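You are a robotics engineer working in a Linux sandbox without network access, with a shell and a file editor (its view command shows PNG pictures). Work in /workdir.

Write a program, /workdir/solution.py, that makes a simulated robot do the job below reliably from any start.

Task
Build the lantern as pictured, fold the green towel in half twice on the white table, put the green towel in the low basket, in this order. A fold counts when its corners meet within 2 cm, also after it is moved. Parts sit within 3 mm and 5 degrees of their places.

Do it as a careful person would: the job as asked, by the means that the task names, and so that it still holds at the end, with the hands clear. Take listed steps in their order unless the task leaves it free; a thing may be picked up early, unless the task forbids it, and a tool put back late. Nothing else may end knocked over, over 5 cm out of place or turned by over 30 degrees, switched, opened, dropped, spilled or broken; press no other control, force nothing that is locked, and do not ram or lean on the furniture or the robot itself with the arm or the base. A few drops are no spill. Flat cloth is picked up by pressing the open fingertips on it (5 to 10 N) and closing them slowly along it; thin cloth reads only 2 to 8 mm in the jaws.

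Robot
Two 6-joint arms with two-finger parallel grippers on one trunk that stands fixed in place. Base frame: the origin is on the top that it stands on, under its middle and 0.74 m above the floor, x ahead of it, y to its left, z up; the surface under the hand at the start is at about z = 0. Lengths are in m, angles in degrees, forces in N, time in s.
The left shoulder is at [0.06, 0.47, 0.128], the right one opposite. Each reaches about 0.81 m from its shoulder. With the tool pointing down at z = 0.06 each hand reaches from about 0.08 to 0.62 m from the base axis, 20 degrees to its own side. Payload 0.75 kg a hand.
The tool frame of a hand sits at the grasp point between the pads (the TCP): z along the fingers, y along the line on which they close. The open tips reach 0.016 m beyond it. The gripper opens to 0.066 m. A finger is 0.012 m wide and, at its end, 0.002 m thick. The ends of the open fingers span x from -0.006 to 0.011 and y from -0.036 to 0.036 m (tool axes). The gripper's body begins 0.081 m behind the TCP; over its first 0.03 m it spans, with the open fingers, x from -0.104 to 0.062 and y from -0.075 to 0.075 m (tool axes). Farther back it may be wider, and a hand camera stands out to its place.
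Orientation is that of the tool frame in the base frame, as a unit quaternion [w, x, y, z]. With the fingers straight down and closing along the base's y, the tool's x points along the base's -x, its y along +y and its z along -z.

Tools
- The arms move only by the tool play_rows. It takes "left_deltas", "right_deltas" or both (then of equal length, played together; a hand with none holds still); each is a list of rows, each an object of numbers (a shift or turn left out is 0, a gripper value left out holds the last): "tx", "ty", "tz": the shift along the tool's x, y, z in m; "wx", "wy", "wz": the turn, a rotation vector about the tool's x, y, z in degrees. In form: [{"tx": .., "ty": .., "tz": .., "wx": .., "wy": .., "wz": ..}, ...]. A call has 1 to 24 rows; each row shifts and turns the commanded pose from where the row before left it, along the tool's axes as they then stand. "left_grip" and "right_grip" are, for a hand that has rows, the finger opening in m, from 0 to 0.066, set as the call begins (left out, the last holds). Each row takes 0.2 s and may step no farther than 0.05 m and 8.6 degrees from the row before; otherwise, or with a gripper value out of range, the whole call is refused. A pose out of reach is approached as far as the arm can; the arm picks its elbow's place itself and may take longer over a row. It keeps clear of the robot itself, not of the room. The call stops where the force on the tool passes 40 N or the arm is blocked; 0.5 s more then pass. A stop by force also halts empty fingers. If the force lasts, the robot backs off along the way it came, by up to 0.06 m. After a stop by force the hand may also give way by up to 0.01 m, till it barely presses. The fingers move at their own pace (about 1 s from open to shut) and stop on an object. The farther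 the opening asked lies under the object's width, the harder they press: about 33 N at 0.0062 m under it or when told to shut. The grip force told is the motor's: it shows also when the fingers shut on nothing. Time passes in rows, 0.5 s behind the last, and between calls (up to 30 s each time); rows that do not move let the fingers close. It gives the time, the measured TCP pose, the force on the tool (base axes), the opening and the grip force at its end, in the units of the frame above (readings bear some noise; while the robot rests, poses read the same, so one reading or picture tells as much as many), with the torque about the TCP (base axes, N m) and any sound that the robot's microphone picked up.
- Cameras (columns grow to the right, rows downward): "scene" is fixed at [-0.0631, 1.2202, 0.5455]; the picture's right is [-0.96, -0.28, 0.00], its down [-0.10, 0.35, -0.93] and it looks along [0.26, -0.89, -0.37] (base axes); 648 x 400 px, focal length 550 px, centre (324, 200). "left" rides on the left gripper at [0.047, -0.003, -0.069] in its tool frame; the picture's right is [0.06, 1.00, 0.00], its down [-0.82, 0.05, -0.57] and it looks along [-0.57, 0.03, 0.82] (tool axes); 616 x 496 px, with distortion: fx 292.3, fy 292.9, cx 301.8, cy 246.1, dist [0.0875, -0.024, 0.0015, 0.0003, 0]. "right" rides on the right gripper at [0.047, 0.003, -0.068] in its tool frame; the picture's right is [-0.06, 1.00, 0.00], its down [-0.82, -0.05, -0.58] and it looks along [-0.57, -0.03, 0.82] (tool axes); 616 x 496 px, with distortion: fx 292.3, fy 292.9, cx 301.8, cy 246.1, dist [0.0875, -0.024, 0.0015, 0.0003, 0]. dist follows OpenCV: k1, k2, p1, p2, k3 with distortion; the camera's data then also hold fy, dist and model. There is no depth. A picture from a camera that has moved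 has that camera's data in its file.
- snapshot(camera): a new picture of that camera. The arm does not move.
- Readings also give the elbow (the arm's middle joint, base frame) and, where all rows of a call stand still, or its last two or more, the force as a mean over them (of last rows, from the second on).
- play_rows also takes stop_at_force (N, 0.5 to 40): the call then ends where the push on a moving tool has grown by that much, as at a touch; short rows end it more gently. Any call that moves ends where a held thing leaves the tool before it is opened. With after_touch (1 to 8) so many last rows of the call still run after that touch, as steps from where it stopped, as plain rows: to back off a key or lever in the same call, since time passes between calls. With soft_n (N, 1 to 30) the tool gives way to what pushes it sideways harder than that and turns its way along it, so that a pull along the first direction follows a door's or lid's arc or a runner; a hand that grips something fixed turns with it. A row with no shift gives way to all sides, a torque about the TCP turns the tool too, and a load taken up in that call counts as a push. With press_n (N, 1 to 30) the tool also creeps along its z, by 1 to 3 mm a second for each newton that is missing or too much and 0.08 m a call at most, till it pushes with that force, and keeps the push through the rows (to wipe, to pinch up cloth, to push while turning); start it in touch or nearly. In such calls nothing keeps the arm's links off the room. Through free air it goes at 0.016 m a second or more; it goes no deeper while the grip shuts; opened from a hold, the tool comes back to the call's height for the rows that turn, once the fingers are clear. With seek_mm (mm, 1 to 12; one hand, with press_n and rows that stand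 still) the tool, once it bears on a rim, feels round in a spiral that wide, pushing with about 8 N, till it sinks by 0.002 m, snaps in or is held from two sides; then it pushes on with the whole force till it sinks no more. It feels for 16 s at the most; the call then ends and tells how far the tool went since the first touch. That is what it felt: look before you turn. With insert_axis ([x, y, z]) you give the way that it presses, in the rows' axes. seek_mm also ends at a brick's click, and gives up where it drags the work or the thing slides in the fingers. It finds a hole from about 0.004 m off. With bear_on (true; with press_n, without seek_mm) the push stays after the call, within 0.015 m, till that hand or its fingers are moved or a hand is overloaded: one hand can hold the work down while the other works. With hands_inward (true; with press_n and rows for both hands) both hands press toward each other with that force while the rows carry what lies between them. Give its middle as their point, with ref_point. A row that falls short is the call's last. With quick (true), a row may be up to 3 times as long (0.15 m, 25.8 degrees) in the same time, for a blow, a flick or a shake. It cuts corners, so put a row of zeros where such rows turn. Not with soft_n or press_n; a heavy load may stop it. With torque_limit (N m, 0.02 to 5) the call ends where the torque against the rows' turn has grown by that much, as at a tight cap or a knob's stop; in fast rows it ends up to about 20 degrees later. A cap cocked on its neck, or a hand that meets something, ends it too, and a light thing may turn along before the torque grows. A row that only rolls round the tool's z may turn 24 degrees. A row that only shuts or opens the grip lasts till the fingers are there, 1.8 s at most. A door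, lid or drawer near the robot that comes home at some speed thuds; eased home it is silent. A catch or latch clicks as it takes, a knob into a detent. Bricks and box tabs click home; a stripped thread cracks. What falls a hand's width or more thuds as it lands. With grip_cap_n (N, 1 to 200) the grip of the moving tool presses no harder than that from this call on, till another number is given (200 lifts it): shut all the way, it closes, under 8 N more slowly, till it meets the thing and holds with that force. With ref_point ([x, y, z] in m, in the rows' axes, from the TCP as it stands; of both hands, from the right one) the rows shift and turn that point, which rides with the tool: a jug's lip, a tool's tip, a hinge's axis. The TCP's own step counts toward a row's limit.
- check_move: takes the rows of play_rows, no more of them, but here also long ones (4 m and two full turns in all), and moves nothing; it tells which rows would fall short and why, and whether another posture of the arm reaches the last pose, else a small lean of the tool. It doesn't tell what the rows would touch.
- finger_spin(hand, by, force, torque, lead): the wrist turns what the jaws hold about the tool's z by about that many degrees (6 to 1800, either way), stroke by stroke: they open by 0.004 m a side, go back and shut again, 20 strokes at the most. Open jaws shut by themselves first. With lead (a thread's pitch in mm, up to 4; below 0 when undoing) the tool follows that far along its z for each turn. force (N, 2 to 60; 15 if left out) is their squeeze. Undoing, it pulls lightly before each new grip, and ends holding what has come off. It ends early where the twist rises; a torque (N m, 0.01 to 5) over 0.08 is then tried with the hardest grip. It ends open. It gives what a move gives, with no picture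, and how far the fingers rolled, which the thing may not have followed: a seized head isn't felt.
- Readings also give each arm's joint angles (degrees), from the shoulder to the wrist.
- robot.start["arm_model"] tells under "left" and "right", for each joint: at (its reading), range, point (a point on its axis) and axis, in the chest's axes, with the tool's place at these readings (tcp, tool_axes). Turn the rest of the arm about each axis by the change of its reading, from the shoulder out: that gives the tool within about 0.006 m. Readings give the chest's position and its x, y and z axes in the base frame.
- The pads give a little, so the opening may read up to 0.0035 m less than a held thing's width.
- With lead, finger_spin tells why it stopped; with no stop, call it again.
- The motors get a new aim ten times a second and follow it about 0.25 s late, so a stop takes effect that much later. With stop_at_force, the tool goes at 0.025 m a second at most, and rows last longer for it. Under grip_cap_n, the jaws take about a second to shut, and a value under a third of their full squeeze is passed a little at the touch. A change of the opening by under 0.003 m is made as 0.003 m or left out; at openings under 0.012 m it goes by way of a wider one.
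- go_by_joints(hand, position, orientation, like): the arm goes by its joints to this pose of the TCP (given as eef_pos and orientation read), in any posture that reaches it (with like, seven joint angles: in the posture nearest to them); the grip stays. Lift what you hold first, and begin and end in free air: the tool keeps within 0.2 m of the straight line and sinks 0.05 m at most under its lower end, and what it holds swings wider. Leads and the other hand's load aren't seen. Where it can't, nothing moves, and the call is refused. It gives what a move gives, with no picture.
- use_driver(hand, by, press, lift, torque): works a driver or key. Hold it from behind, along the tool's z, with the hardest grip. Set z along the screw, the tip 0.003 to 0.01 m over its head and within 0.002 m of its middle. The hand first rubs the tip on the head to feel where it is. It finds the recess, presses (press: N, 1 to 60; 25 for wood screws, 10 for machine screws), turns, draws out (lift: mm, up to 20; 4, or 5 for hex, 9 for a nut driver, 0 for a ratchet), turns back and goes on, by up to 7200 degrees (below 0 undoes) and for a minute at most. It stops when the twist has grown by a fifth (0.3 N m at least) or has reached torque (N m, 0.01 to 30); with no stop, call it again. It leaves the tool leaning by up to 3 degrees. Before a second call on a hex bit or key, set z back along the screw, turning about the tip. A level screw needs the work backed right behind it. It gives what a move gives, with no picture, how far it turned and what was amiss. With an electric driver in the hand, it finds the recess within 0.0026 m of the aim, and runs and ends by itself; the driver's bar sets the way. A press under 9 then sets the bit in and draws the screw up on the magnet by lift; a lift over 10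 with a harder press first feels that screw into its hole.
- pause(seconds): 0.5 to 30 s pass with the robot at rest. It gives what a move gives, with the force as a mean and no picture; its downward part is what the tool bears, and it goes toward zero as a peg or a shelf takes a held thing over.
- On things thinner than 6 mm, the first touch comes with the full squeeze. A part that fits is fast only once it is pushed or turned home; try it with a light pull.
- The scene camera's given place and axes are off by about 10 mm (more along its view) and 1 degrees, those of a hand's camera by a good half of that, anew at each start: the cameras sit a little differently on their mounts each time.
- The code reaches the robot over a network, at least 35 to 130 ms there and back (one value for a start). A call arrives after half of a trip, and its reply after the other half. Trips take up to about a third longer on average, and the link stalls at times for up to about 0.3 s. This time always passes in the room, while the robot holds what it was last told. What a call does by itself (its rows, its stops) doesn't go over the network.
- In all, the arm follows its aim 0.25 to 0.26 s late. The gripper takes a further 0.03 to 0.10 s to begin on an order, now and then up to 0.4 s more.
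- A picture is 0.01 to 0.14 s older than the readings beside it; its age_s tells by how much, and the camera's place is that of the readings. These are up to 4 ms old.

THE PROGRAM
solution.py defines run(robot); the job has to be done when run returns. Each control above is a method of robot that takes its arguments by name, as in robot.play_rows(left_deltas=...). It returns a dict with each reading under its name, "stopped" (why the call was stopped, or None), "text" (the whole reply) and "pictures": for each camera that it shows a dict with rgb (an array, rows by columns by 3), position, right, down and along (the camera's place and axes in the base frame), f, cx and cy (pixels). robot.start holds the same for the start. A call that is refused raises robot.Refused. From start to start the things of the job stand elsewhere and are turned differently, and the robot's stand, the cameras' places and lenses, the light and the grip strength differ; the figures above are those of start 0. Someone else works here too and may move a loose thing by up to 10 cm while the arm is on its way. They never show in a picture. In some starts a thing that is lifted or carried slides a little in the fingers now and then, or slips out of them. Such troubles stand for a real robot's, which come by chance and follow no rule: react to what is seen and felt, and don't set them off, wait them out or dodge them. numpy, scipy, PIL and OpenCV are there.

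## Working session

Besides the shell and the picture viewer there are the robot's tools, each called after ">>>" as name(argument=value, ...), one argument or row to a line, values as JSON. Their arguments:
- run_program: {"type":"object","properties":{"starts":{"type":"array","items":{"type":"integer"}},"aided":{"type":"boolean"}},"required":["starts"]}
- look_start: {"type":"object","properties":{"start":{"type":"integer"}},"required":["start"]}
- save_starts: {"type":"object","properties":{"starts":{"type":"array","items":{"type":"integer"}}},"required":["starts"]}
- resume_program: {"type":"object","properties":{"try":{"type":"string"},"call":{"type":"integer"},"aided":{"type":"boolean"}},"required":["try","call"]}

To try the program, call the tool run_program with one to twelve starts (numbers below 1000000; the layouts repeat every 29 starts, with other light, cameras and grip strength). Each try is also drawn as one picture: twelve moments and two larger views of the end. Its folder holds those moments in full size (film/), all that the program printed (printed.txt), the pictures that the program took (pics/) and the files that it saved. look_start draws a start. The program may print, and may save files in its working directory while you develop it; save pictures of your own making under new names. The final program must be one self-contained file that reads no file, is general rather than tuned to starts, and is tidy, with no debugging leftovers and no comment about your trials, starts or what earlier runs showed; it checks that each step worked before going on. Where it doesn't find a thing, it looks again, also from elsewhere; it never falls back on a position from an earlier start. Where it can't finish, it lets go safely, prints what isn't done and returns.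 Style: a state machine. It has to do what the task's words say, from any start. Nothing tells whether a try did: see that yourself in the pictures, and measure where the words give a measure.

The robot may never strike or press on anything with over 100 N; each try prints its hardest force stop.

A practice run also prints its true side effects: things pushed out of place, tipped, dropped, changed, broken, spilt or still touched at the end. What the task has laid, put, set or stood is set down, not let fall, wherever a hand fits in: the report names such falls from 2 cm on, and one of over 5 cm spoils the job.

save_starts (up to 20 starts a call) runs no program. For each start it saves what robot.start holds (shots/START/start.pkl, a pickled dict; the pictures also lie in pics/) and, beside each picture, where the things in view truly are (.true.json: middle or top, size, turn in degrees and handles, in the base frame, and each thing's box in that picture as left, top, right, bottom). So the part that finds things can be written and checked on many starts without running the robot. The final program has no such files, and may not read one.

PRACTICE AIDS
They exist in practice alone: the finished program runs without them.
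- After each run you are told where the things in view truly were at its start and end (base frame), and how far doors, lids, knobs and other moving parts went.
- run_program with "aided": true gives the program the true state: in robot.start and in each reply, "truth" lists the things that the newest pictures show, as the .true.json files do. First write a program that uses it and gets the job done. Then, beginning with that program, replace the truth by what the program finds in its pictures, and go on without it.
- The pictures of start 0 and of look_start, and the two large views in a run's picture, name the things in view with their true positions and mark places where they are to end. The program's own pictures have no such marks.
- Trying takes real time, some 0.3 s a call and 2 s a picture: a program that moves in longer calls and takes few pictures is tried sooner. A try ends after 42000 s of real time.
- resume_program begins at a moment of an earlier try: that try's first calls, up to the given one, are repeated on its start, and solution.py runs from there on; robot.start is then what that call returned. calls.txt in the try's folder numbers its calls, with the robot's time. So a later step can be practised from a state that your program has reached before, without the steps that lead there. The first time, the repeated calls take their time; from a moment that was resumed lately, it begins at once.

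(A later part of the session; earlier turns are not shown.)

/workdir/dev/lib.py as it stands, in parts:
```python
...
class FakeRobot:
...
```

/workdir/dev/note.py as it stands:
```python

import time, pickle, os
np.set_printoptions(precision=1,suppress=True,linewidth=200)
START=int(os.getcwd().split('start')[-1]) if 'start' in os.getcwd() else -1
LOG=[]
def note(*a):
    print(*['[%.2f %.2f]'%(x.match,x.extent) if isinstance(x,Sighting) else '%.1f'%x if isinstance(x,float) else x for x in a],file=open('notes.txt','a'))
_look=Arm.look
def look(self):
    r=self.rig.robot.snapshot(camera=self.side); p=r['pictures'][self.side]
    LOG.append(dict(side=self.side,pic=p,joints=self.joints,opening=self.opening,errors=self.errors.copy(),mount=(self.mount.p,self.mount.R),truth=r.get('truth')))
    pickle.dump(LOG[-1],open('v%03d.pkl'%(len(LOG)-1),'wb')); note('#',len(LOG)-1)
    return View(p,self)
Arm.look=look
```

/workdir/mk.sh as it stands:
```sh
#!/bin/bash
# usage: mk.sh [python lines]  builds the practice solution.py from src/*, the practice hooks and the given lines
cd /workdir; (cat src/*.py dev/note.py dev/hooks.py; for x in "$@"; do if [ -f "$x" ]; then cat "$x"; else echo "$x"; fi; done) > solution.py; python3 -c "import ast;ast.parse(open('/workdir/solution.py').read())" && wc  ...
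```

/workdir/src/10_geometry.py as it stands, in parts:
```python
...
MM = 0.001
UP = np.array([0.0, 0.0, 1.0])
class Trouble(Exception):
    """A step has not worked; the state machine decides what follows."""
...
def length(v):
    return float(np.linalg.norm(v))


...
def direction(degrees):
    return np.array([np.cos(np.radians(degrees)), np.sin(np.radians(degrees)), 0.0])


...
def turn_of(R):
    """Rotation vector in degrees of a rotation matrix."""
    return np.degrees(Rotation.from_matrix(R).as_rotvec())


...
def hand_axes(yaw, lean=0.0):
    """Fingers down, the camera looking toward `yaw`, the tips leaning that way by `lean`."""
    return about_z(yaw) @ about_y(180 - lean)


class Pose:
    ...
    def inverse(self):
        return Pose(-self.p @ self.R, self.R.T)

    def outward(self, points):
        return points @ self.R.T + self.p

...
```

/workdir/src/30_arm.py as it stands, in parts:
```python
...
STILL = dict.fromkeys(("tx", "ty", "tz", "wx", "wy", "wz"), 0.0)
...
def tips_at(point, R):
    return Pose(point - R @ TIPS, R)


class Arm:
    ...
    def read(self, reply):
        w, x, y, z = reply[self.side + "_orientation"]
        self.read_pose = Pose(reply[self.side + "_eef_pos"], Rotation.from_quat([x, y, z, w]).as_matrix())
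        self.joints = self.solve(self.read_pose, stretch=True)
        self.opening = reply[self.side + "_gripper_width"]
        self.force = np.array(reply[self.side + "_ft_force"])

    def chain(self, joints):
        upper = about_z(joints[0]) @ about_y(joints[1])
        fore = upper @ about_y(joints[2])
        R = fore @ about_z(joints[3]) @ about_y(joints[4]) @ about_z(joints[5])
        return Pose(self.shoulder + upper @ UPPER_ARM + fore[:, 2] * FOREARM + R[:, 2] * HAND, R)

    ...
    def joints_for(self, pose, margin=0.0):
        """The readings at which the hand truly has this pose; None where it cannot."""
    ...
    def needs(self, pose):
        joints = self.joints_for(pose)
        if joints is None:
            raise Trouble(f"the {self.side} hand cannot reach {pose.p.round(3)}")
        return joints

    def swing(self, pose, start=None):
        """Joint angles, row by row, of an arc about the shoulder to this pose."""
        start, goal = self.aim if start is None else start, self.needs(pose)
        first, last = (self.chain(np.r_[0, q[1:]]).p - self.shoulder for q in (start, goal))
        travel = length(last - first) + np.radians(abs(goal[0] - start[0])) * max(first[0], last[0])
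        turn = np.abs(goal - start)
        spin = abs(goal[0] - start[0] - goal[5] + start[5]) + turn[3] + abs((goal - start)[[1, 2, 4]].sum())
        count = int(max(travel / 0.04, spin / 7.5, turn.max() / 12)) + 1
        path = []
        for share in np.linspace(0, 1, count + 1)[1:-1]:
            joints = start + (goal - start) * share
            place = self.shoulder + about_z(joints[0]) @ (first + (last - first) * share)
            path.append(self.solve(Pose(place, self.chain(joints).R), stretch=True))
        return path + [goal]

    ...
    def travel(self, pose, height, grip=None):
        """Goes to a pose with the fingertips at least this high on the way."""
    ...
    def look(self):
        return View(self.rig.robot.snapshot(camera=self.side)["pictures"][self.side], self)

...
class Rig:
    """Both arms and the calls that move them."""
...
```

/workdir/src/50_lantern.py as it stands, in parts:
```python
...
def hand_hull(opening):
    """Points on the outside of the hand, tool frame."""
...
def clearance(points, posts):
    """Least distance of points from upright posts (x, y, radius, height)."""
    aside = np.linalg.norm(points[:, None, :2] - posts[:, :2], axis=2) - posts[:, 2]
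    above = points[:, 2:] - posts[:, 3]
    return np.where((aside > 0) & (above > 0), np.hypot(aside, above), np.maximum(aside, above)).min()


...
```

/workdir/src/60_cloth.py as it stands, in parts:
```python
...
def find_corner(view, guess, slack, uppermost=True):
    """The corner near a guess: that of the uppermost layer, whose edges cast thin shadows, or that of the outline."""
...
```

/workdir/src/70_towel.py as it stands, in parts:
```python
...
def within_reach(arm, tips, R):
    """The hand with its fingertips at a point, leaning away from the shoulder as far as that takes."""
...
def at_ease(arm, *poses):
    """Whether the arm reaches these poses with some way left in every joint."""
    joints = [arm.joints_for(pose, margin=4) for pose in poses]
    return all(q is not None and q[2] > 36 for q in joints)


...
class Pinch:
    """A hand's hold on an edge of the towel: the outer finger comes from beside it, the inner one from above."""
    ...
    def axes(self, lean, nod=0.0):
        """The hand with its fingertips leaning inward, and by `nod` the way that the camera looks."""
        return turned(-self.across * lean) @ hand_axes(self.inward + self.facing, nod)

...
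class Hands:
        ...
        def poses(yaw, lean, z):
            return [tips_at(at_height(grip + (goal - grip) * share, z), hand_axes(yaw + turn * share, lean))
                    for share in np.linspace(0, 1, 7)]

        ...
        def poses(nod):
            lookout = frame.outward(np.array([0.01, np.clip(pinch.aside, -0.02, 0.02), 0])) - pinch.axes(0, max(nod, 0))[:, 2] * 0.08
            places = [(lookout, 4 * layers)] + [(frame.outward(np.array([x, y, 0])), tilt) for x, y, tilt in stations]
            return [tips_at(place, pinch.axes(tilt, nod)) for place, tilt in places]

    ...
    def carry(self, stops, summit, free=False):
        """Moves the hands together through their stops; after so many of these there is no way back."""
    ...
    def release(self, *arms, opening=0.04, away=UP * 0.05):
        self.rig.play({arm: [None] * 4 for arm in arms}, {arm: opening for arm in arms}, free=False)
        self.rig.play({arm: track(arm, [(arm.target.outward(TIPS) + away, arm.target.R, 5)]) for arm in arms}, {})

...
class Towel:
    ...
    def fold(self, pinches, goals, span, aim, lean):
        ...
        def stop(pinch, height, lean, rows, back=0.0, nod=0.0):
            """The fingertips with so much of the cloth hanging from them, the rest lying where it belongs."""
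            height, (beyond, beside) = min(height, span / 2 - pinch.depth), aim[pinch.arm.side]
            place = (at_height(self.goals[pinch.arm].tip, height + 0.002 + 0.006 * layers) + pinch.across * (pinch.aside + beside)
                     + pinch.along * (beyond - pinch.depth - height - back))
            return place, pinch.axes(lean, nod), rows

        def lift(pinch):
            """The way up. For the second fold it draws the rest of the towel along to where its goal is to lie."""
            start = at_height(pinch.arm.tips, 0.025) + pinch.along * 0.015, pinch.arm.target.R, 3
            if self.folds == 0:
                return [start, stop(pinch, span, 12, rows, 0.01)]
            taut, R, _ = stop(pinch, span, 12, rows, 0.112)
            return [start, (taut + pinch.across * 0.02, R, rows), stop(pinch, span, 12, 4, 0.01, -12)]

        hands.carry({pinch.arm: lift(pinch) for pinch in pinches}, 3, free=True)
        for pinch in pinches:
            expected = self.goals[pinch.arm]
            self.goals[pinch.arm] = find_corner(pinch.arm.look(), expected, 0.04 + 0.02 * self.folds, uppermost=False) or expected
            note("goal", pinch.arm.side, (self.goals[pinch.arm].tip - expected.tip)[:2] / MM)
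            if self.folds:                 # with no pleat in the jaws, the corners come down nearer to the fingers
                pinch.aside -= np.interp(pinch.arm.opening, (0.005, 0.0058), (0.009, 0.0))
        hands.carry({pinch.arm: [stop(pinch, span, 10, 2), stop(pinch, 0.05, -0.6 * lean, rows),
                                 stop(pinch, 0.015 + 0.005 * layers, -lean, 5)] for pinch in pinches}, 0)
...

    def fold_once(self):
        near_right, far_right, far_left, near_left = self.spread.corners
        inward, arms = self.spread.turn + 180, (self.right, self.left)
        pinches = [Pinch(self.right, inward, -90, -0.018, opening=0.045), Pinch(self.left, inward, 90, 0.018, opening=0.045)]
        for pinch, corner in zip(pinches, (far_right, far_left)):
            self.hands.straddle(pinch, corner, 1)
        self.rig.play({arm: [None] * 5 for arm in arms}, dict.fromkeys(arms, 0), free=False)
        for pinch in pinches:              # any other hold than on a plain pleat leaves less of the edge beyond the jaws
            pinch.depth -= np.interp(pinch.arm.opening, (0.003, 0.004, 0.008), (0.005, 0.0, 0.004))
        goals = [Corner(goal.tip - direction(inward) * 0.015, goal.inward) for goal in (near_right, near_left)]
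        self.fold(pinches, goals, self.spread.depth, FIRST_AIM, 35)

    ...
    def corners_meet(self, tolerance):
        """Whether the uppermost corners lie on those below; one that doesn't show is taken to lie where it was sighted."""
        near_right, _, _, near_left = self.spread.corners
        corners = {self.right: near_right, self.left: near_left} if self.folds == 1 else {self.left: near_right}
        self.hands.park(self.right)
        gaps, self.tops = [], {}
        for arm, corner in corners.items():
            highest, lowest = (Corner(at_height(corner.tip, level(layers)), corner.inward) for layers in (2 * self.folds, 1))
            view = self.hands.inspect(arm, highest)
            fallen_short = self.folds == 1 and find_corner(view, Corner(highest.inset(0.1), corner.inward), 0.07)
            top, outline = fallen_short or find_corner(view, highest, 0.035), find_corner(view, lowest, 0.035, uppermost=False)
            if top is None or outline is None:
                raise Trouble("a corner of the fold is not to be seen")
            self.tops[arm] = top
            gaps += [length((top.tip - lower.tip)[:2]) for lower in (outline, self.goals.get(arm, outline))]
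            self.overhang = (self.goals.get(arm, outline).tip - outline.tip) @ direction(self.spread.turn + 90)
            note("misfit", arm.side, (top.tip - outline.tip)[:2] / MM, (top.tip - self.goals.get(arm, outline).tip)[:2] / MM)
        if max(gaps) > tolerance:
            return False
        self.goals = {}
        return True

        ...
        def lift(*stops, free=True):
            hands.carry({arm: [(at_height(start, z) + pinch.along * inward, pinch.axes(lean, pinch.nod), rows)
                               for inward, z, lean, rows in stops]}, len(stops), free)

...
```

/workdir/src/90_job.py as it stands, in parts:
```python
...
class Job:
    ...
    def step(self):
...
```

```bash
cd /workdir && cat > dev/p_probe.py <<'E'
def run(robot):
    rig=Rig(robot); arm=rig.left
    pinch=Pinch(arm,180,90)
    arm.travel(tips_at(np.array([0.3,0.42,0.15]),pinch.axes(-10)),0.15,0.004)
    def chk(pose):
        q=arm.joints_for(pose)
        if q is None: return 'none',''
        s=arm.read_pose.inverse()*pose
        r=robot.check_move(left_deltas=[dict(zip(STILL,map(float,np.r_[s.p,turn_of(s.R)])))])
        return '%d'%q[2],r['text']
    seen=set()
    for x in (0.225,0.245):
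        for y in (0.39,0.43):
            out=[]
            for lean in (-35,-27,-20):
                for nod in (0,-10,-20,-30):
                    q,t=chk(tips_at(np.array([x,y,0.028]),pinch.axes(lean,nod)))
                    bad='short' in t or 'not' in t
                    if len(seen)<3 and t[:25] not in seen: seen.add(t[:25]); print(t[:400])
                    out.append(q+'X'*bad)
                out.append('|')
            print(x,y,*out)
    for x in (0.19,0.21):
        out=[]
        for lean in (9,0,-9,-15,-21):
            q,t=chk(tips_at(np.array([x,0.41,0.006]),hand_axes(-45,lean))); out.append(q+'X'*('short' in t or 'not' in t))
        print('take',x,*out)
E
./mk.sh dev/p_probe.py
```

```text
2420 solution.py
```

>>> run_program(
  starts=[425],
  aided=true,
)

```text
start 425: the program ran to its end; ended at 9 s after 59 calls; force stops 0; side effects: none; picture: runs/229_start425/film.png
truly, at the start (base frame, m): lantern foot middle [0.106, 0.314, 0.015], turned 138.0 degrees; lantern cup middle [0.279, 0.53, 0.007], turned 154.0 degrees; lantern tealight middle [0.551, 0.475, 0.009], turned -55.0 degrees; lantern glass middle [0.467, 0.395, 0.035], turned 24.0 degrees; lantern band middle [0.285, 0.616, 0.008], turned -81.0 degrees; lantern crown middle [0.273, 0.359, 0.013], turned 15.0 degrees; green towel middle [0.384, 0.084, 0.004], its own corners [[0.235, -0.141, 0.003], [0.385, -0.026, 0.008], [0.519, 0.317, 0.003], [0.42, 0.14, 0.008]], 81% lying open; white table top [0.35, 0.1, 0.0], turned -90.0 degrees; low basket top [0.371, -0.259, 0.004], turned -92.0 degrees; parts bin middle [0.395, -0.46, 0.063], turned -90.0 degrees; low basket middle [0.371, -0.259, 0.034], turned -92.0 degrees; parts bin middle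 [0.65, -0.46, 0.063], turned -90.0 degrees; fabric softener middle [0.7, -0.25, 0.132], turned -90.0 degrees; laundry powder box middle [0.7, 0.45, 0.118], turned -90.0 degrees
truly, at the end (base frame, m): lantern foot middle [0.106, 0.314, 0.015], turned 138.0 degrees; lantern cup middle [0.279, 0.53, 0.007], turned 154.0 degrees; lantern tealight middle [0.551, 0.475, 0.009], turned -55.0 degrees; lantern glass middle [0.467, 0.395, 0.035], turned 24.0 degrees; lantern band middle [0.285, 0.616, 0.008], turned -81.0 degrees; lantern crown middle [0.273, 0.359, 0.013], turned 15.0 degrees; green towel middle [0.384, 0.084, 0.004], its own corners [[0.235, -0.141, 0.003], [0.385, -0.026, 0.008], [0.519, 0.317, 0.003], [0.42, 0.14, 0.008]], 81% lying open; white table top [0.35, 0.1, 0.0], turned -90.0 degrees; low basket top [0.371, -0.259, 0.004], turned -92.0 degrees; parts bin middle [0.395, -0.46, 0.063], turned -90.0 degrees; low basket middle [0.371, -0.259, 0.034], turned -92.0 degrees; parts bin middle [0.65, -0.46, 0.063], turned -90.0 degrees; lid middle [0.7, -0.25, 0.249], turned -90.0 degrees; fabric softener middle [0.7, -0.25, 0.132], turned -90.0 degrees; laundry powder box middle [0.7, 0.45, 0.118], turned -90.0 degrees
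left hand would fall short: row 1 (row 1: the arm would meet the robot's body; short by 0.024 m and 4.0 degrees; no clear posture reaches the last pose from here; it does with the tool turned by [0.0, 30.0, 0.0] degrees about the base axes)
every row is in reach
0.225 0.39 168X 163X 157X 151 | 164X 159X 154 149 | 160 156 151 147 |
0.225 0.43 172X 168X 164X 158X | 168X 164X 160X 156X | 163 161X 157X 153X |
0.245 0.39 166X 161X 156 150 | 162X 157X 152 147 | 158 154 149 145 |
0.245 0.43 170X 167X 162X 157X | 165X 162X 158X 154X | 161 158X 155 151X |
take 0.19 163X 158X 152 149 145
take 0.21 160 154 149 146 142
```

```bash
cd /workdir && python3 - <<'E'
import sys
sys.path.insert(0,'dev')
import lib; lib.note=lambda *a:None
from lib import *
rig=Rig(FakeRobot(425)); arm=rig.left; pinch=Pinch(arm,180,90)
T='''0.225 0.39 168X 163X 157X 151 | 164X 159X 154 149 | 160 156 151 147 |
0.225 0.43 172X 168X 164X 158X | 168X 164X 160X 156X | 163 161X 157X 153X |
0.245 0.39 166X 161X 156 150 | 162X 157X 152 147 | 158 154 149 145 |
0.245 0.43 170X 167X 162X 157X | 165X 162X 158X 154X | 161 158X 155 151X |'''
D=[]
for l in T.split('\n'):
    w=l.replace('|','').split(); x,y=float(w[0]),float(w[1]); k=2
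    for lean in (-35,-27,-20):
        for nod in (0,-10,-20,-30):
            D.append((tips_at(np.array([x,y,0.028]),pinch.axes(lean,nod)),'X' in w[k],(x,y,lean,nod))); k+=1
for x,r in ((0.19,'XX...'),(0.21,'.....')):
    for lean,c in zip((9,0,-9,-15,-21),r): D.append((tips_at(np.array([x,0.41,0.006]),hand_axes(-45,lean)),c=='X',(x,lean)))
print(arm.shoulder)
for name,hull in (('hull',hand_hull(0.004)),('box',np.array([(x,y,z) for x in np.linspace(-104,62,8) for y in np.linspace(-75,75,7) for z in (-81,-111)])*MM)):
  for h in (0.06,0.08,0.1,0.12,0.15,0.2):
    c=np.array([clearance(p.outward(hull),np.array([(*arm.shoulder[:2],0.06,h)])) for p,_,_ in D])/MM; bad=np.array([b for _,b,_ in D])
    print(name,h,np.sort(c[bad])[-4:],np.sort(c[~bad])[:6])
for (p,b,k) in D:
    if k[-1]==0 or len(k)==2: print(k,b,round(clearance(p.outward(hand_hull(0.004)),np.array([(*arm.shoulder[:2],0.06,0.1)]))/MM),end='; ')
E
```

```text
[0.06 0.47 0.13]
hull 0.06 [44.28 44.34 44.48 54.54] [26.64 33.55 37.87 39.96 41.17 42.89]
hull 0.08 [34.1  34.69 37.37 43.73] [13.63 22.23 23.2  25.63 30.34 33.28]
hull 0.1 [34.1  34.53 37.15 40.48] [ 1.9  17.67 21.79 23.2  27.43 28.35]
hull 0.12 [34.1  34.53 37.15 40.48] [ 1.9  17.67 21.79 23.2  27.43 28.35]
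hull 0.15 [34.1  34.53 37.15 40.48] [ 1.9  17.67 21.79 23.2  27.43 28.35]
hull 0.2 [34.1  34.53 37.15 40.48] [ 1.9  17.67 21.79 23.2  27.43 28.35]
box 0.06 [44.22 44.48 45.52 54.05] [27.98 31.74 33.54 33.84 35.99 36.32]
box 0.08 [27.42 28.57 29.23 38.  ] [13.59 14.32 19.67 19.89 22.73 23.93]
box 0.1 [16.2  18.53 18.59 25.96] [ 1.59  4.78  9.99 14.5  15.47 19.74]
box 0.12 [12.75 14.92 15.55 24.26] [ 1.59  1.69  9.82 11.04 11.44 14.18]
box 0.15 [11.52 14.92 15.55 24.26] [-8.64 -4.86  4.98 10.83 11.31 12.29]
box 0.2 [11.52 14.92 15.55 24.26] [-8.64 -4.86  4.98 10.83 11.31 12.29]
(0.225, 0.39, -35, 0) True 8; (0.225, 0.39, -27, 0) True 12; (0.225, 0.39, -20, 0) False 18; (0.225, 0.43, -35, 0) True -11; (0.225, 0.43, -27, 0) True -5; (0.225, 0.43, -20, 0) False 2; (0.245, 0.39, -35, 0) True 23; (0.245, 0.39, -27, 0) True 28; (0.245, 0.39, -20, 0) False 34; (0.245, 0.43, -35, 0) True 8; (0.245, 0.43, -27, 0) True 15; (0.245, 0.43, -20, 0) False 22; (0.19, 9) True 4; (0.19, 0) True 15; (0.19, -9) False 27; (0.19, -15) False 36; (0.19, -21) False 46; (0.21, 9) False 23; (0.21, 0) False 33; (0.21, -9) False 45; (0.21, -15) False 54; (0.21, -21) False 63; 
```

```bash
cd /workdir && python3 - <<'E'
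p='src/30_arm.py'; s=open(p).read()
s=s.replace('''    def swing(self, pose, start=None):''','''    def meets_robot(self, *poses):
        """Whether the arm would meet the robot's body on the straight way through these poses."""
        stops = [self.read_pose] + [self.chain(self.needs(pose)) for pose in poses]
        steps = [start.inverse() * end for start, end in zip(stops, stops[1:])]
        rows = [dict(zip(STILL, map(float, np.r_[step.p, turn_of(step.R)]))) for step in steps]
        return "would meet" in self.rig.robot.check_move(**{self.side + "_deltas": rows})["text"]

    def swing(self, pose, start=None):''')
open(p,'w').write(s)
p='src/70_towel.py'; s=open(p).read()
s=s.replace("return all(q is not None and q[2] > 36 for q in joints)","return all(q is not None and 36 < q[2] < 155 for q in joints)")
old=s[s.index("        hands.carry({pinch.arm: lift(pinch) for pinch in pinches}, 3, free=True)"):s.index("    def fold_once(self):")]
new='''        def sight_goal(pinch):
            """The cloth in the jaws may hide the goal or pass for it; in doubt the hand turns aside and looks again."""
            expected = self.goals[pinch.arm]

            def stray(corner):
                return abs((corner.tip - expected.tip) @ pinch.across) if corner else np.inf

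            seen = find_corner(pinch.arm.look(), expected, 0.04 + 0.02 * self.folds, uppermost=False)
            if self.folds and stray(seen) > 0.007:
                hands.carry({pinch.arm: [stop(pinch, span, 2, 2, 0.01, -12)]}, 0, free=True)
                seen = min(seen, find_corner(pinch.arm.look(), expected, 0.06, uppermost=False), key=stray)
            note("goal", pinch.arm.side, ((seen or expected).tip - expected.tip)[:2] / MM)
            return seen or expected

        def landing(pinch):
            """The way down, on which the hand leans back as far as the robot's body lets it."""
            for back in range(lean, 9, -4):
                place, R, _ = last = stop(pinch, 0.015 + 0.005 * layers, -back, 5)
                if not pinch.arm.meets_robot(*(within_reach(pinch.arm, place + pinch.along * 0.005 + shift, R) for shift in (0, away))):
                    break
            note("landing", back)
            return [stop(pinch, span, 10, 2), stop(pinch, 0.05, -0.6 * back, rows), last]

        away = pinches[0].along * 0.04 + UP * 0.035
        hands.carry({pinch.arm: lift(pinch) for pinch in pinches}, 3, free=True)
        for pinch in pinches:
            self.goals[pinch.arm] = sight_goal(pinch)
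            if self.folds:                 # with no pleat in the jaws, the corners come down nearer to the fingers
                pinch.aside -= np.interp(pinch.arm.opening, (0.005, 0.0058), (0.009, 0.0))
        hands.carry({pinch.arm: landing(pinch) for pinch in pinches}, 0)
        hands.release(*arms, opening=0.03, away=away)

'''
s=s.replace(old,new)
old=s[s.index("            top, outline = fallen_short or find_corner"):s.index("            self.tops[arm] = top")]
new='''            top = fallen_short or find_corner(view, highest, 0.035) or find_corner(view, highest, 0.07)
            outline = find_corner(view, lowest, 0.035, uppermost=False) or find_corner(view, lowest, 0.07, uppermost=False)
            if top is None or outline is None:
                raise Trouble("a corner of the fold is not to be seen")
'''
s=s.replace(old,new)
open(p,'w').write(s)
E
grep -n "def corners_meet" -A 28 src/70_towel.py; ./mk.sh BAIL=13 MEND=True
```

```text
521:    def corners_meet(self, tolerance):
522-        """Whether the uppermost corners lie on those below; one that doesn't show is taken to lie where it was sighted."""
523-        near_right, _, _, near_left = self.spread.corners
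524-        corners = {self.right: near_right, self.left: near_left} if self.folds == 1 else {self.left: near_right}
525-        self.hands.park(self.right)
526-        gaps, self.tops = [], {}
527-        for arm, corner in corners.items():
528-            highest, lowest = (Corner(at_height(corner.tip, level(layers)), corner.inward) for layers in (2 * self.folds, 1))
529-            view = self.hands.inspect(arm, highest)
530-            fallen_short = self.folds == 1 and find_corner(view, Corner(highest.inset(0.1), corner.inward), 0.07)
531-            top = fallen_short or find_corner(view, highest, 0.035) or find_corner(view, highest, 0.07)
532-            outline = find_corner(view, lowest, 0.035, uppermost=False) or find_corner(view, lowest, 0.07, uppermost=False)
533-            if top is None or outline is None:
534-                raise Trouble("a corner of the fold is not to be seen")
535-            self.tops[arm] = top
536-            gaps += [length((top.tip - lower.tip)[:2]) for lower in (outline, self.goals.get(arm, outline))]
537-            self.overhang = (self.goals.get(arm, outline).tip - outline.tip) @ direction(self.spread.turn + 90)
538-            note("misfit", arm.side, (top.tip - outline.tip)[:2] / MM, (top.tip - self.goals.get(arm, outline).tip)[:2] / MM)
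539-        if max(gaps) > tolerance:
540-            return False
541-        self.goals = {}
542-        return True
543-
544-    def even_up(self, edge, allowed, floor=0.0):
545-        """Draws the uppermost layer out if it ends too far short of the others, as long as that helps; tells whether it did."""
546-        pinch = Pinch(self.right, self.open_corner.inward - 45 * edge, 90 * edge, TUG_ASIDE[edge], opening=0.032)
547-        self.hands.park(self.left)
548-        frame, rim = self.hands.sight_edge(pinch, self.open_corner, 4, [(0.02, pinch.aside, TUG_LEAN)])
549-        self.spread.middle = self.spread.middle + at_height(frame.p - self.open_corner.tip, 0)
2424 solution.py
```

```bash
cd /workdir && python3 - <<'E'
p='src/70_towel.py'; s=open(p).read()
old=s[s.index("            self.tops[arm] = top\n"):s.index("            return False\n        self.goals = {}")]
new='''            self.tops[arm], goal = top, self.goals.get(arm, outline)
            gaps += [length((top.tip - lower.tip)[:2]) for lower in (outline, goal)]
            self.overhang = (goal.tip - outline.tip) @ direction(self.spread.turn + 90)
            note("misfit", arm.side, (top.tip - outline.tip)[:2] / MM, (top.tip - goal.tip)[:2] / MM)
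        juts_out = self.folds == 2 and (goal.tip - top.tip) @ direction(self.spread.turn) > 0.017     # no tug draws it back
        if max(gaps) > tolerance or juts_out:
'''
s=s.replace(old,new)
open(p,'w').write(s)
E
./mk.sh BAIL=13 MEND=True
```

```text
2425 solution.py
```

>>> run_program(
  starts=[329,345,425,423,1025,1034],
  aided=true,
)

```text
start 329: the program ran to its end; ended at 699 s after 431 calls; force stops 0; side effects: none; picture: runs/230_start329/film.png
truly, at the start (base frame, m): lantern foot middle [0.25, 0.448, 0.015], turned -96.0 degrees; lantern cup middle [0.178, 0.316, 0.007], turned -46.0 degrees; lantern tealight middle [0.347, 0.594, 0.009], turned -167.0 degrees; lantern glass middle [0.366, 0.498, 0.035], turned 93.0 degrees; lantern band middle [0.582, 0.505, 0.008], turned 28.0 degrees; lantern crown middle [0.404, 0.37, 0.013], turned 5.0 degrees; green towel middle [0.371, 0.088, 0.004], its own corners [[0.237, -0.146, 0.003], [0.378, -0.021, 0.008], [0.489, 0.33, 0.003], [0.402, 0.147, 0.008]], 81% lying open; white table top [0.35, 0.1, 0.0], turned -90.0 degrees; low basket top [0.366, -0.256, 0.004], turned -89.0 degrees; parts bin middle [0.395, -0.46, 0.063], turned -90.0 degrees; low basket middle [0.366, -0.256, 0.034], turned -89.0 degrees; parts bin middle [0.65, -0.46, 0.063], turned -90.0 degrees; lid middle [0.7, -0.25, 0.249], turned -90.0 degrees; fabric softener middle [0.7, -0.25, 0.132], turned -90.0 degrees; laundry powder box middle [0.7, 0.45, 0.118], turned -90.0 degrees
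truly, at the end (base frame, m): lantern foot middle [0.231, 0.632, 0.015], turned -45.0 degrees; lantern glass middle [0.231, 0.632, 0.059], turned 130.0 degrees; lantern band middle [0.231, 0.632, 0.032], turned 44.0 degrees; lantern crown middle [0.231, 0.631, 0.1], turned 61.0 degrees; green towel middle [0.37, -0.254, 0.017], its own corners [[0.259, -0.194, 0.007], [0.25, -0.204, 0.01], [0.251, -0.195, 0.017], [0.264, -0.183, 0.023]], 27% lying open; white table top [0.35, 0.1, 0.0], turned -90.0 degrees; low basket top [0.366, -0.256, 0.004], turned -89.0 degrees; parts bin middle [0.395, -0.46, 0.063], turned -90.0 degrees; low basket middle [0.366, -0.256, 0.034], turned -89.0 degrees; parts bin middle [0.65, -0.46, 0.063], turned -90.0 degrees; laundry powder box middle [0.7, 0.45, 0.118], turned -90.0 degrees
truly, parts that move: washing machine start button slides from 0 (shut) to 2 (open) mm: -0 at the start, -0 to -0 on the way, -0 at the end; washing machine power button slides from 0 (shut) to 2 (open) mm: -0 at the start, -0 to -0 on the way, -0 at the end
Done.

start 345: the program ran to its end; ended at 835 s after 521 calls; force stops 0; side effects: none; picture: runs/230_start345/film.png
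truly, at the start (base frame, m): lantern foot middle [0.25, 0.51, 0.015], turned 92.0 degrees; lantern cup middle [0.289, 0.637, 0.007], turned 18.0 degrees; lantern tealight middle [0.455, 0.515, 0.009], turned 28.0 degrees; lantern glass middle [0.413, 0.386, 0.035], turned -54.0 degrees; lantern band middle [0.353, 0.486, 0.008], turned -2.0 degrees; lantern crown middle [0.24, 0.386, 0.013], turned 20.0 degrees; green towel middle [0.371, 0.088, 0.004], its own corners [[0.237, -0.146, 0.003], [0.378, -0.021, 0.008], [0.489, 0.33, 0.003], [0.402, 0.147, 0.008]], 81% lying open; white table top [0.35, 0.1, 0.0], turned -90.0 degrees; low basket top [0.35, -0.254, 0.004], turned -90.0 degrees; parts bin middle [0.395, -0.46, 0.063], turned -90.0 degrees; low basket middle [0.35, -0.254, 0.034], turned -90.0 degrees; parts bin middle [0.65, -0.46, 0.063], turned -90.0 degrees; lid middle [0.7, -0.25, 0.249], turned -90.0 degrees; fabric softener middle [0.7, -0.25, 0.132], turned -90.0 degrees
truly, at the end (base frame, m): lantern foot middle [0.406, 0.623, 0.015], turned 103.0 degrees; lantern glass middle [0.407, 0.624, 0.059], turned -24.0 degrees; lantern band middle [0.408, 0.624, 0.032], turned 29.0 degrees; lantern crown middle [0.407, 0.625, 0.1], turned 69.0 degrees; green towel middle [0.347, -0.255, 0.016], its own corners [[0.233, -0.198, 0.007], [0.227, -0.196, 0.013], [0.229, -0.203, 0.021], [0.235, -0.2, 0.026]], 27% lying open; white table top [0.35, 0.1, 0.0], turned -90.0 degrees; low basket top [0.35, -0.254, 0.004], turned -90.0 degrees; parts bin middle [0.395, -0.46, 0.063], turned -90.0 degrees; low basket middle [0.35, -0.254, 0.034], turned -90.0 degrees; parts bin middle [0.65, -0.46, 0.063], turned -90.0 degrees; lid middle [0.7, -0.25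, 0.249], turned -90.0 degrees; laundry powder box middle [0.7, 0.45, 0.118], turned -90.0 degrees
fit_part: the tealight does not go in
pick_part: the fingers have missed the band
Done.

start 425: the program ran to its end; ended at 744 s after 456 calls; force stops 0; side effects: none; picture: runs/230_start425/film.png
truly, at the start (base frame, m): lantern foot middle [0.106, 0.314, 0.015], turned 138.0 degrees; lantern cup middle [0.279, 0.53, 0.007], turned 154.0 degrees; lantern tealight middle [0.551, 0.475, 0.009], turned -55.0 degrees; lantern glass middle [0.467, 0.395, 0.035], turned 24.0 degrees; lantern band middle [0.285, 0.616, 0.008], turned -81.0 degrees; lantern crown middle [0.273, 0.359, 0.013], turned 15.0 degrees; green towel middle [0.384, 0.084, 0.004], its own corners [[0.235, -0.141, 0.003], [0.385, -0.026, 0.008], [0.519, 0.317, 0.003], [0.42, 0.14, 0.008]], 81% lying open; white table top [0.35, 0.1, 0.0], turned -90.0 degrees; low basket top [0.371, -0.259, 0.004], turned -92.0 degrees; parts bin middle [0.395, -0.46, 0.063], turned -90.0 degrees; low basket middle [0.371, -0.259, 0.034], turned -92.0 degrees; parts bin middle [0.65, -0.46, 0.063], turned -90.0 degrees; fabric softener middle [0.7, -0.25, 0.132], turned -90.0 degrees; laundry powder box middle [0.7, 0.45, 0.118], turned -90.0 degrees
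truly, at the end (base frame, m): lantern foot middle [0.408, 0.604, 0.015], turned 107.0 degrees; lantern glass middle [0.407, 0.604, 0.059], turned 54.0 degrees; lantern band middle [0.407, 0.605, 0.032], turned -102.0 degrees; lantern crown middle [0.407, 0.604, 0.1], turned 78.0 degrees; green towel middle [0.362, -0.254, 0.017], its own corners [[0.263, -0.169, 0.007], [0.26, -0.168, 0.013], [0.263, -0.173, 0.019], [0.273, -0.169, 0.024]], 26% lying open; white table top [0.35, 0.1, 0.0], turned -90.0 degrees; low basket top [0.371, -0.259, 0.004], turned -92.0 degrees; parts bin middle [0.395, -0.46, 0.063], turned -90.0 degrees; low basket middle [0.371, -0.259, 0.034], turned -92.0 degrees; parts bin middle [0.65, -0.46, 0.063], turned -90.0 degrees; lid middle [0.7, -0.25, 0.249], turned -90.0 degrees; laundry powder box middle [0.7, 0.45, 0.118], turned -90.0 degrees
place_foot: the foot has been moved
place_foot: stopped in row 5 (left hand): the held thing left the tool
place_foot: stopped in row 10 (left hand): the held thing left the tool
place_foot: the foot has been moved
pick_part: the crown has been moved
Done.

start 423: the program ran to its end; ended at 715 s after 433 calls; force stops 0; side effects: none; picture: runs/230_start423/film.png
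truly, at the start (base frame, m): lantern foot middle [0.127, 0.131, 0.015], turned -65.0 degrees; lantern cup middle [0.387, 0.302, 0.007], turned -59.0 degrees; lantern tealight middle [0.173, 0.39, 0.009], turned 112.0 degrees; lantern glass middle [0.5, 0.312, 0.035], turned -112.0 degrees; lantern band middle [0.266, 0.301, 0.008], turned 157.0 degrees; lantern crown middle [0.335, 0.166, 0.013], turned 155.0 degrees; green towel middle [0.381, -0.114, 0.004], its own corners [[0.229, -0.336, 0.003], [0.38, -0.224, 0.008], [0.519, 0.117, 0.003], [0.418, -0.058, 0.008]], 81% lying open; white table top [0.35, -0.1, 0.0], turned -90.0 degrees; leaflet middle [0.643, -0.122, 0.133], turned -83.0 degrees; low basket middle [0.369, -0.461, 0.034], turned -90.0 degrees; laundry powder box middle [0.7, 0.25, 0.118], turned -90.0 degrees
truly, at the end (base frame, m): lantern foot middle [0.325, 0.406, 0.015], turned 0.0 degrees; lantern glass middle [0.325, 0.407, 0.059], turned -106.0 degrees; lantern band middle [0.325, 0.406, 0.032], turned 171.0 degrees; lantern crown middle [0.325, 0.407, 0.1], turned -175.0 degrees; green towel middle [0.367, -0.459, 0.017], its own corners [[0.258, -0.398, 0.007], [0.251, -0.399, 0.012], [0.252, -0.399, 0.018], [0.258, -0.393, 0.023]], 26% lying open; white table top [0.35, -0.1, 0.0], turned -90.0 degrees; low basket top [0.369, -0.461, 0.004], turned -90.0 degrees; low basket middle [0.369, -0.461, 0.034], turned -90.0 degrees; parts bin middle [0.395, -0.66, 0.063], turned -90.0 degrees; washing machine start button middle [0.213, 0.745, 0.021], slid to -0.0 (shut 0.0, open 0.002); parts bin middle [0.65, 0.46, 0.063], turned -90.0 degrees; fabric softener middle [0.7, -0.45, 0.132], turned -90.0 degrees
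truly, parts that move: washing machine start button slides from 0 (shut) to 2 (open) mm: -0 at the start, -0 to -0 on the way, -0 at the end
place_foot: stopped in row 4 (left hand): the held thing left the tool
pick_part: the fingers have missed the band
Done.

start 1025: the program ran to its end; ended at 634 s after 392 calls; force stops 0; side effects: none; picture: runs/230_start1025/film.png
truly, at the start (base frame, m): lantern foot middle [0.25, 0.448, 0.015], turned -96.0 degrees; lantern cup middle [0.178, 0.316, 0.007], turned -46.0 degrees; lantern tealight middle [0.347, 0.594, 0.009], turned -167.0 degrees; lantern glass middle [0.366, 0.498, 0.035], turned 93.0 degrees; lantern band middle [0.582, 0.505, 0.008], turned 28.0 degrees; lantern crown middle [0.404, 0.37, 0.013], turned 5.0 degrees; green towel middle [0.371, 0.088, 0.004], its own corners [[0.237, -0.146, 0.003], [0.378, -0.021, 0.008], [0.489, 0.33, 0.003], [0.402, 0.147, 0.008]], 81% lying open; white table top [0.35, 0.1, 0.0], turned -90.0 degrees; low basket top [0.366, -0.256, 0.004], turned -89.0 degrees; parts bin middle [0.395, -0.46, 0.063], turned -90.0 degrees; low basket middle [0.366, -0.256, 0.034], turned -89.0 degrees; parts bin middle [0.65, -0.46, 0.063], turned -90.0 degrees; lid middle [0.7, -0.25, 0.249], turned -90.0 degrees; fabric softener middle [0.7, -0.25, 0.132], turned -90.0 degrees
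truly, at the end (base frame, m): lantern foot middle [0.232, 0.637, 0.015], turned -45.0 degrees; lantern glass middle [0.231, 0.638, 0.059], turned -178.0 degrees; lantern band middle [0.231, 0.637, 0.032], turned -158.0 degrees; lantern crown middle [0.232, 0.638, 0.1], turned 75.0 degrees; green towel middle [0.359, -0.256, 0.017], its own corners [[0.244, -0.196, 0.007], [0.243, -0.205, 0.013], [0.247, -0.189, 0.018], [0.256, -0.186, 0.023]], 27% lying open; white table top [0.35, 0.1, 0.0], turned -90.0 degrees; low basket top [0.366, -0.256, 0.004], turned -89.0 degrees; parts bin middle [0.395, -0.46, 0.063], turned -90.0 degrees; low basket middle [0.366, -0.256, 0.034], turned -89.0 degrees; parts bin middle [0.65, -0.46, 0.063], turned -90.0 degrees; lid middle [0.7, -0.25, 0.249], turned -90.0 degrees; laundry powder box middle [0.7, 0.45, 0.118], turned -90.0 degrees
truly, parts that move: washing machine start button slides from 0 (shut) to 2 (open) mm: -0 at the start, -0 to -0 on the way, -0 at the end; washing machine power button slides from 0 (shut) to 2 (open) mm: -0 at the start, -0 to -0 on the way, -0 at the end
Done.

start 1034: the program ran to its end; ended at 695 s after 446 calls; force stops 0; side effects: none; picture: runs/230_start1034/film.png
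truly, at the start (base frame, m): lantern foot middle [0.106, 0.314, 0.015], turned 138.0 degrees; lantern cup middle [0.279, 0.53, 0.007], turned 154.0 degrees; lantern tealight middle [0.551, 0.475, 0.009], turned -55.0 degrees; lantern glass middle [0.467, 0.395, 0.035], turned 24.0 degrees; lantern band middle [0.285, 0.616, 0.008], turned -81.0 degrees; lantern crown middle [0.273, 0.359, 0.013], turned 15.0 degrees; green towel middle [0.384, 0.084, 0.004], its own corners [[0.235, -0.141, 0.003], [0.385, -0.026, 0.008], [0.519, 0.317, 0.003], [0.42, 0.14, 0.008]], 81% lying open; white table top [0.35, 0.1, 0.0], turned -90.0 degrees; low basket top [0.371, -0.259, 0.004], turned -92.0 degrees; parts bin middle [0.395, -0.46, 0.063], turned -90.0 degrees; low basket middle [0.371, -0.259, 0.034], turned -92.0 degrees; parts bin middle [0.65, -0.46, 0.063], turned -90.0 degrees; lid middle [0.7, -0.25, 0.249], turned -90.0 degrees; fabric softener middle [0.7, -0.25, 0.132], turned -90.0 degrees; laundry powder box middle [0.7, 0.45, 0.118], turned -90.0 degrees
truly, at the end (base frame, m): lantern foot middle [0.411, 0.605, 0.015], turned -121.0 degrees; lantern glass middle [0.412, 0.604, 0.059], turned 53.0 degrees; lantern band middle [0.411, 0.604, 0.032], turned -109.0 degrees; lantern crown middle [0.412, 0.605, 0.1], turned 58.0 degrees; green towel middle [0.372, -0.257, 0.02], its own corners [[0.29, -0.173, 0.007], [0.282, -0.18, 0.019], [0.272, -0.175, 0.025], [0.282, -0.169, 0.028]], 25% lying open; white table top [0.35, 0.1, 0.0], turned -90.0 degrees; low basket top [0.371, -0.259, 0.004], turned -92.0 degrees; parts bin middle [0.395, -0.46, 0.063], turned -90.0 degrees; low basket middle [0.371, -0.259, 0.034], turned -92.0 degrees; parts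 bin middle [0.65, -0.46, 0.063], turned -90.0 degrees; laundry powder box middle [0.7, 0.45, 0.118], turned -90.0 degrees
check_part: the crown does not sit in its place
Done.
```

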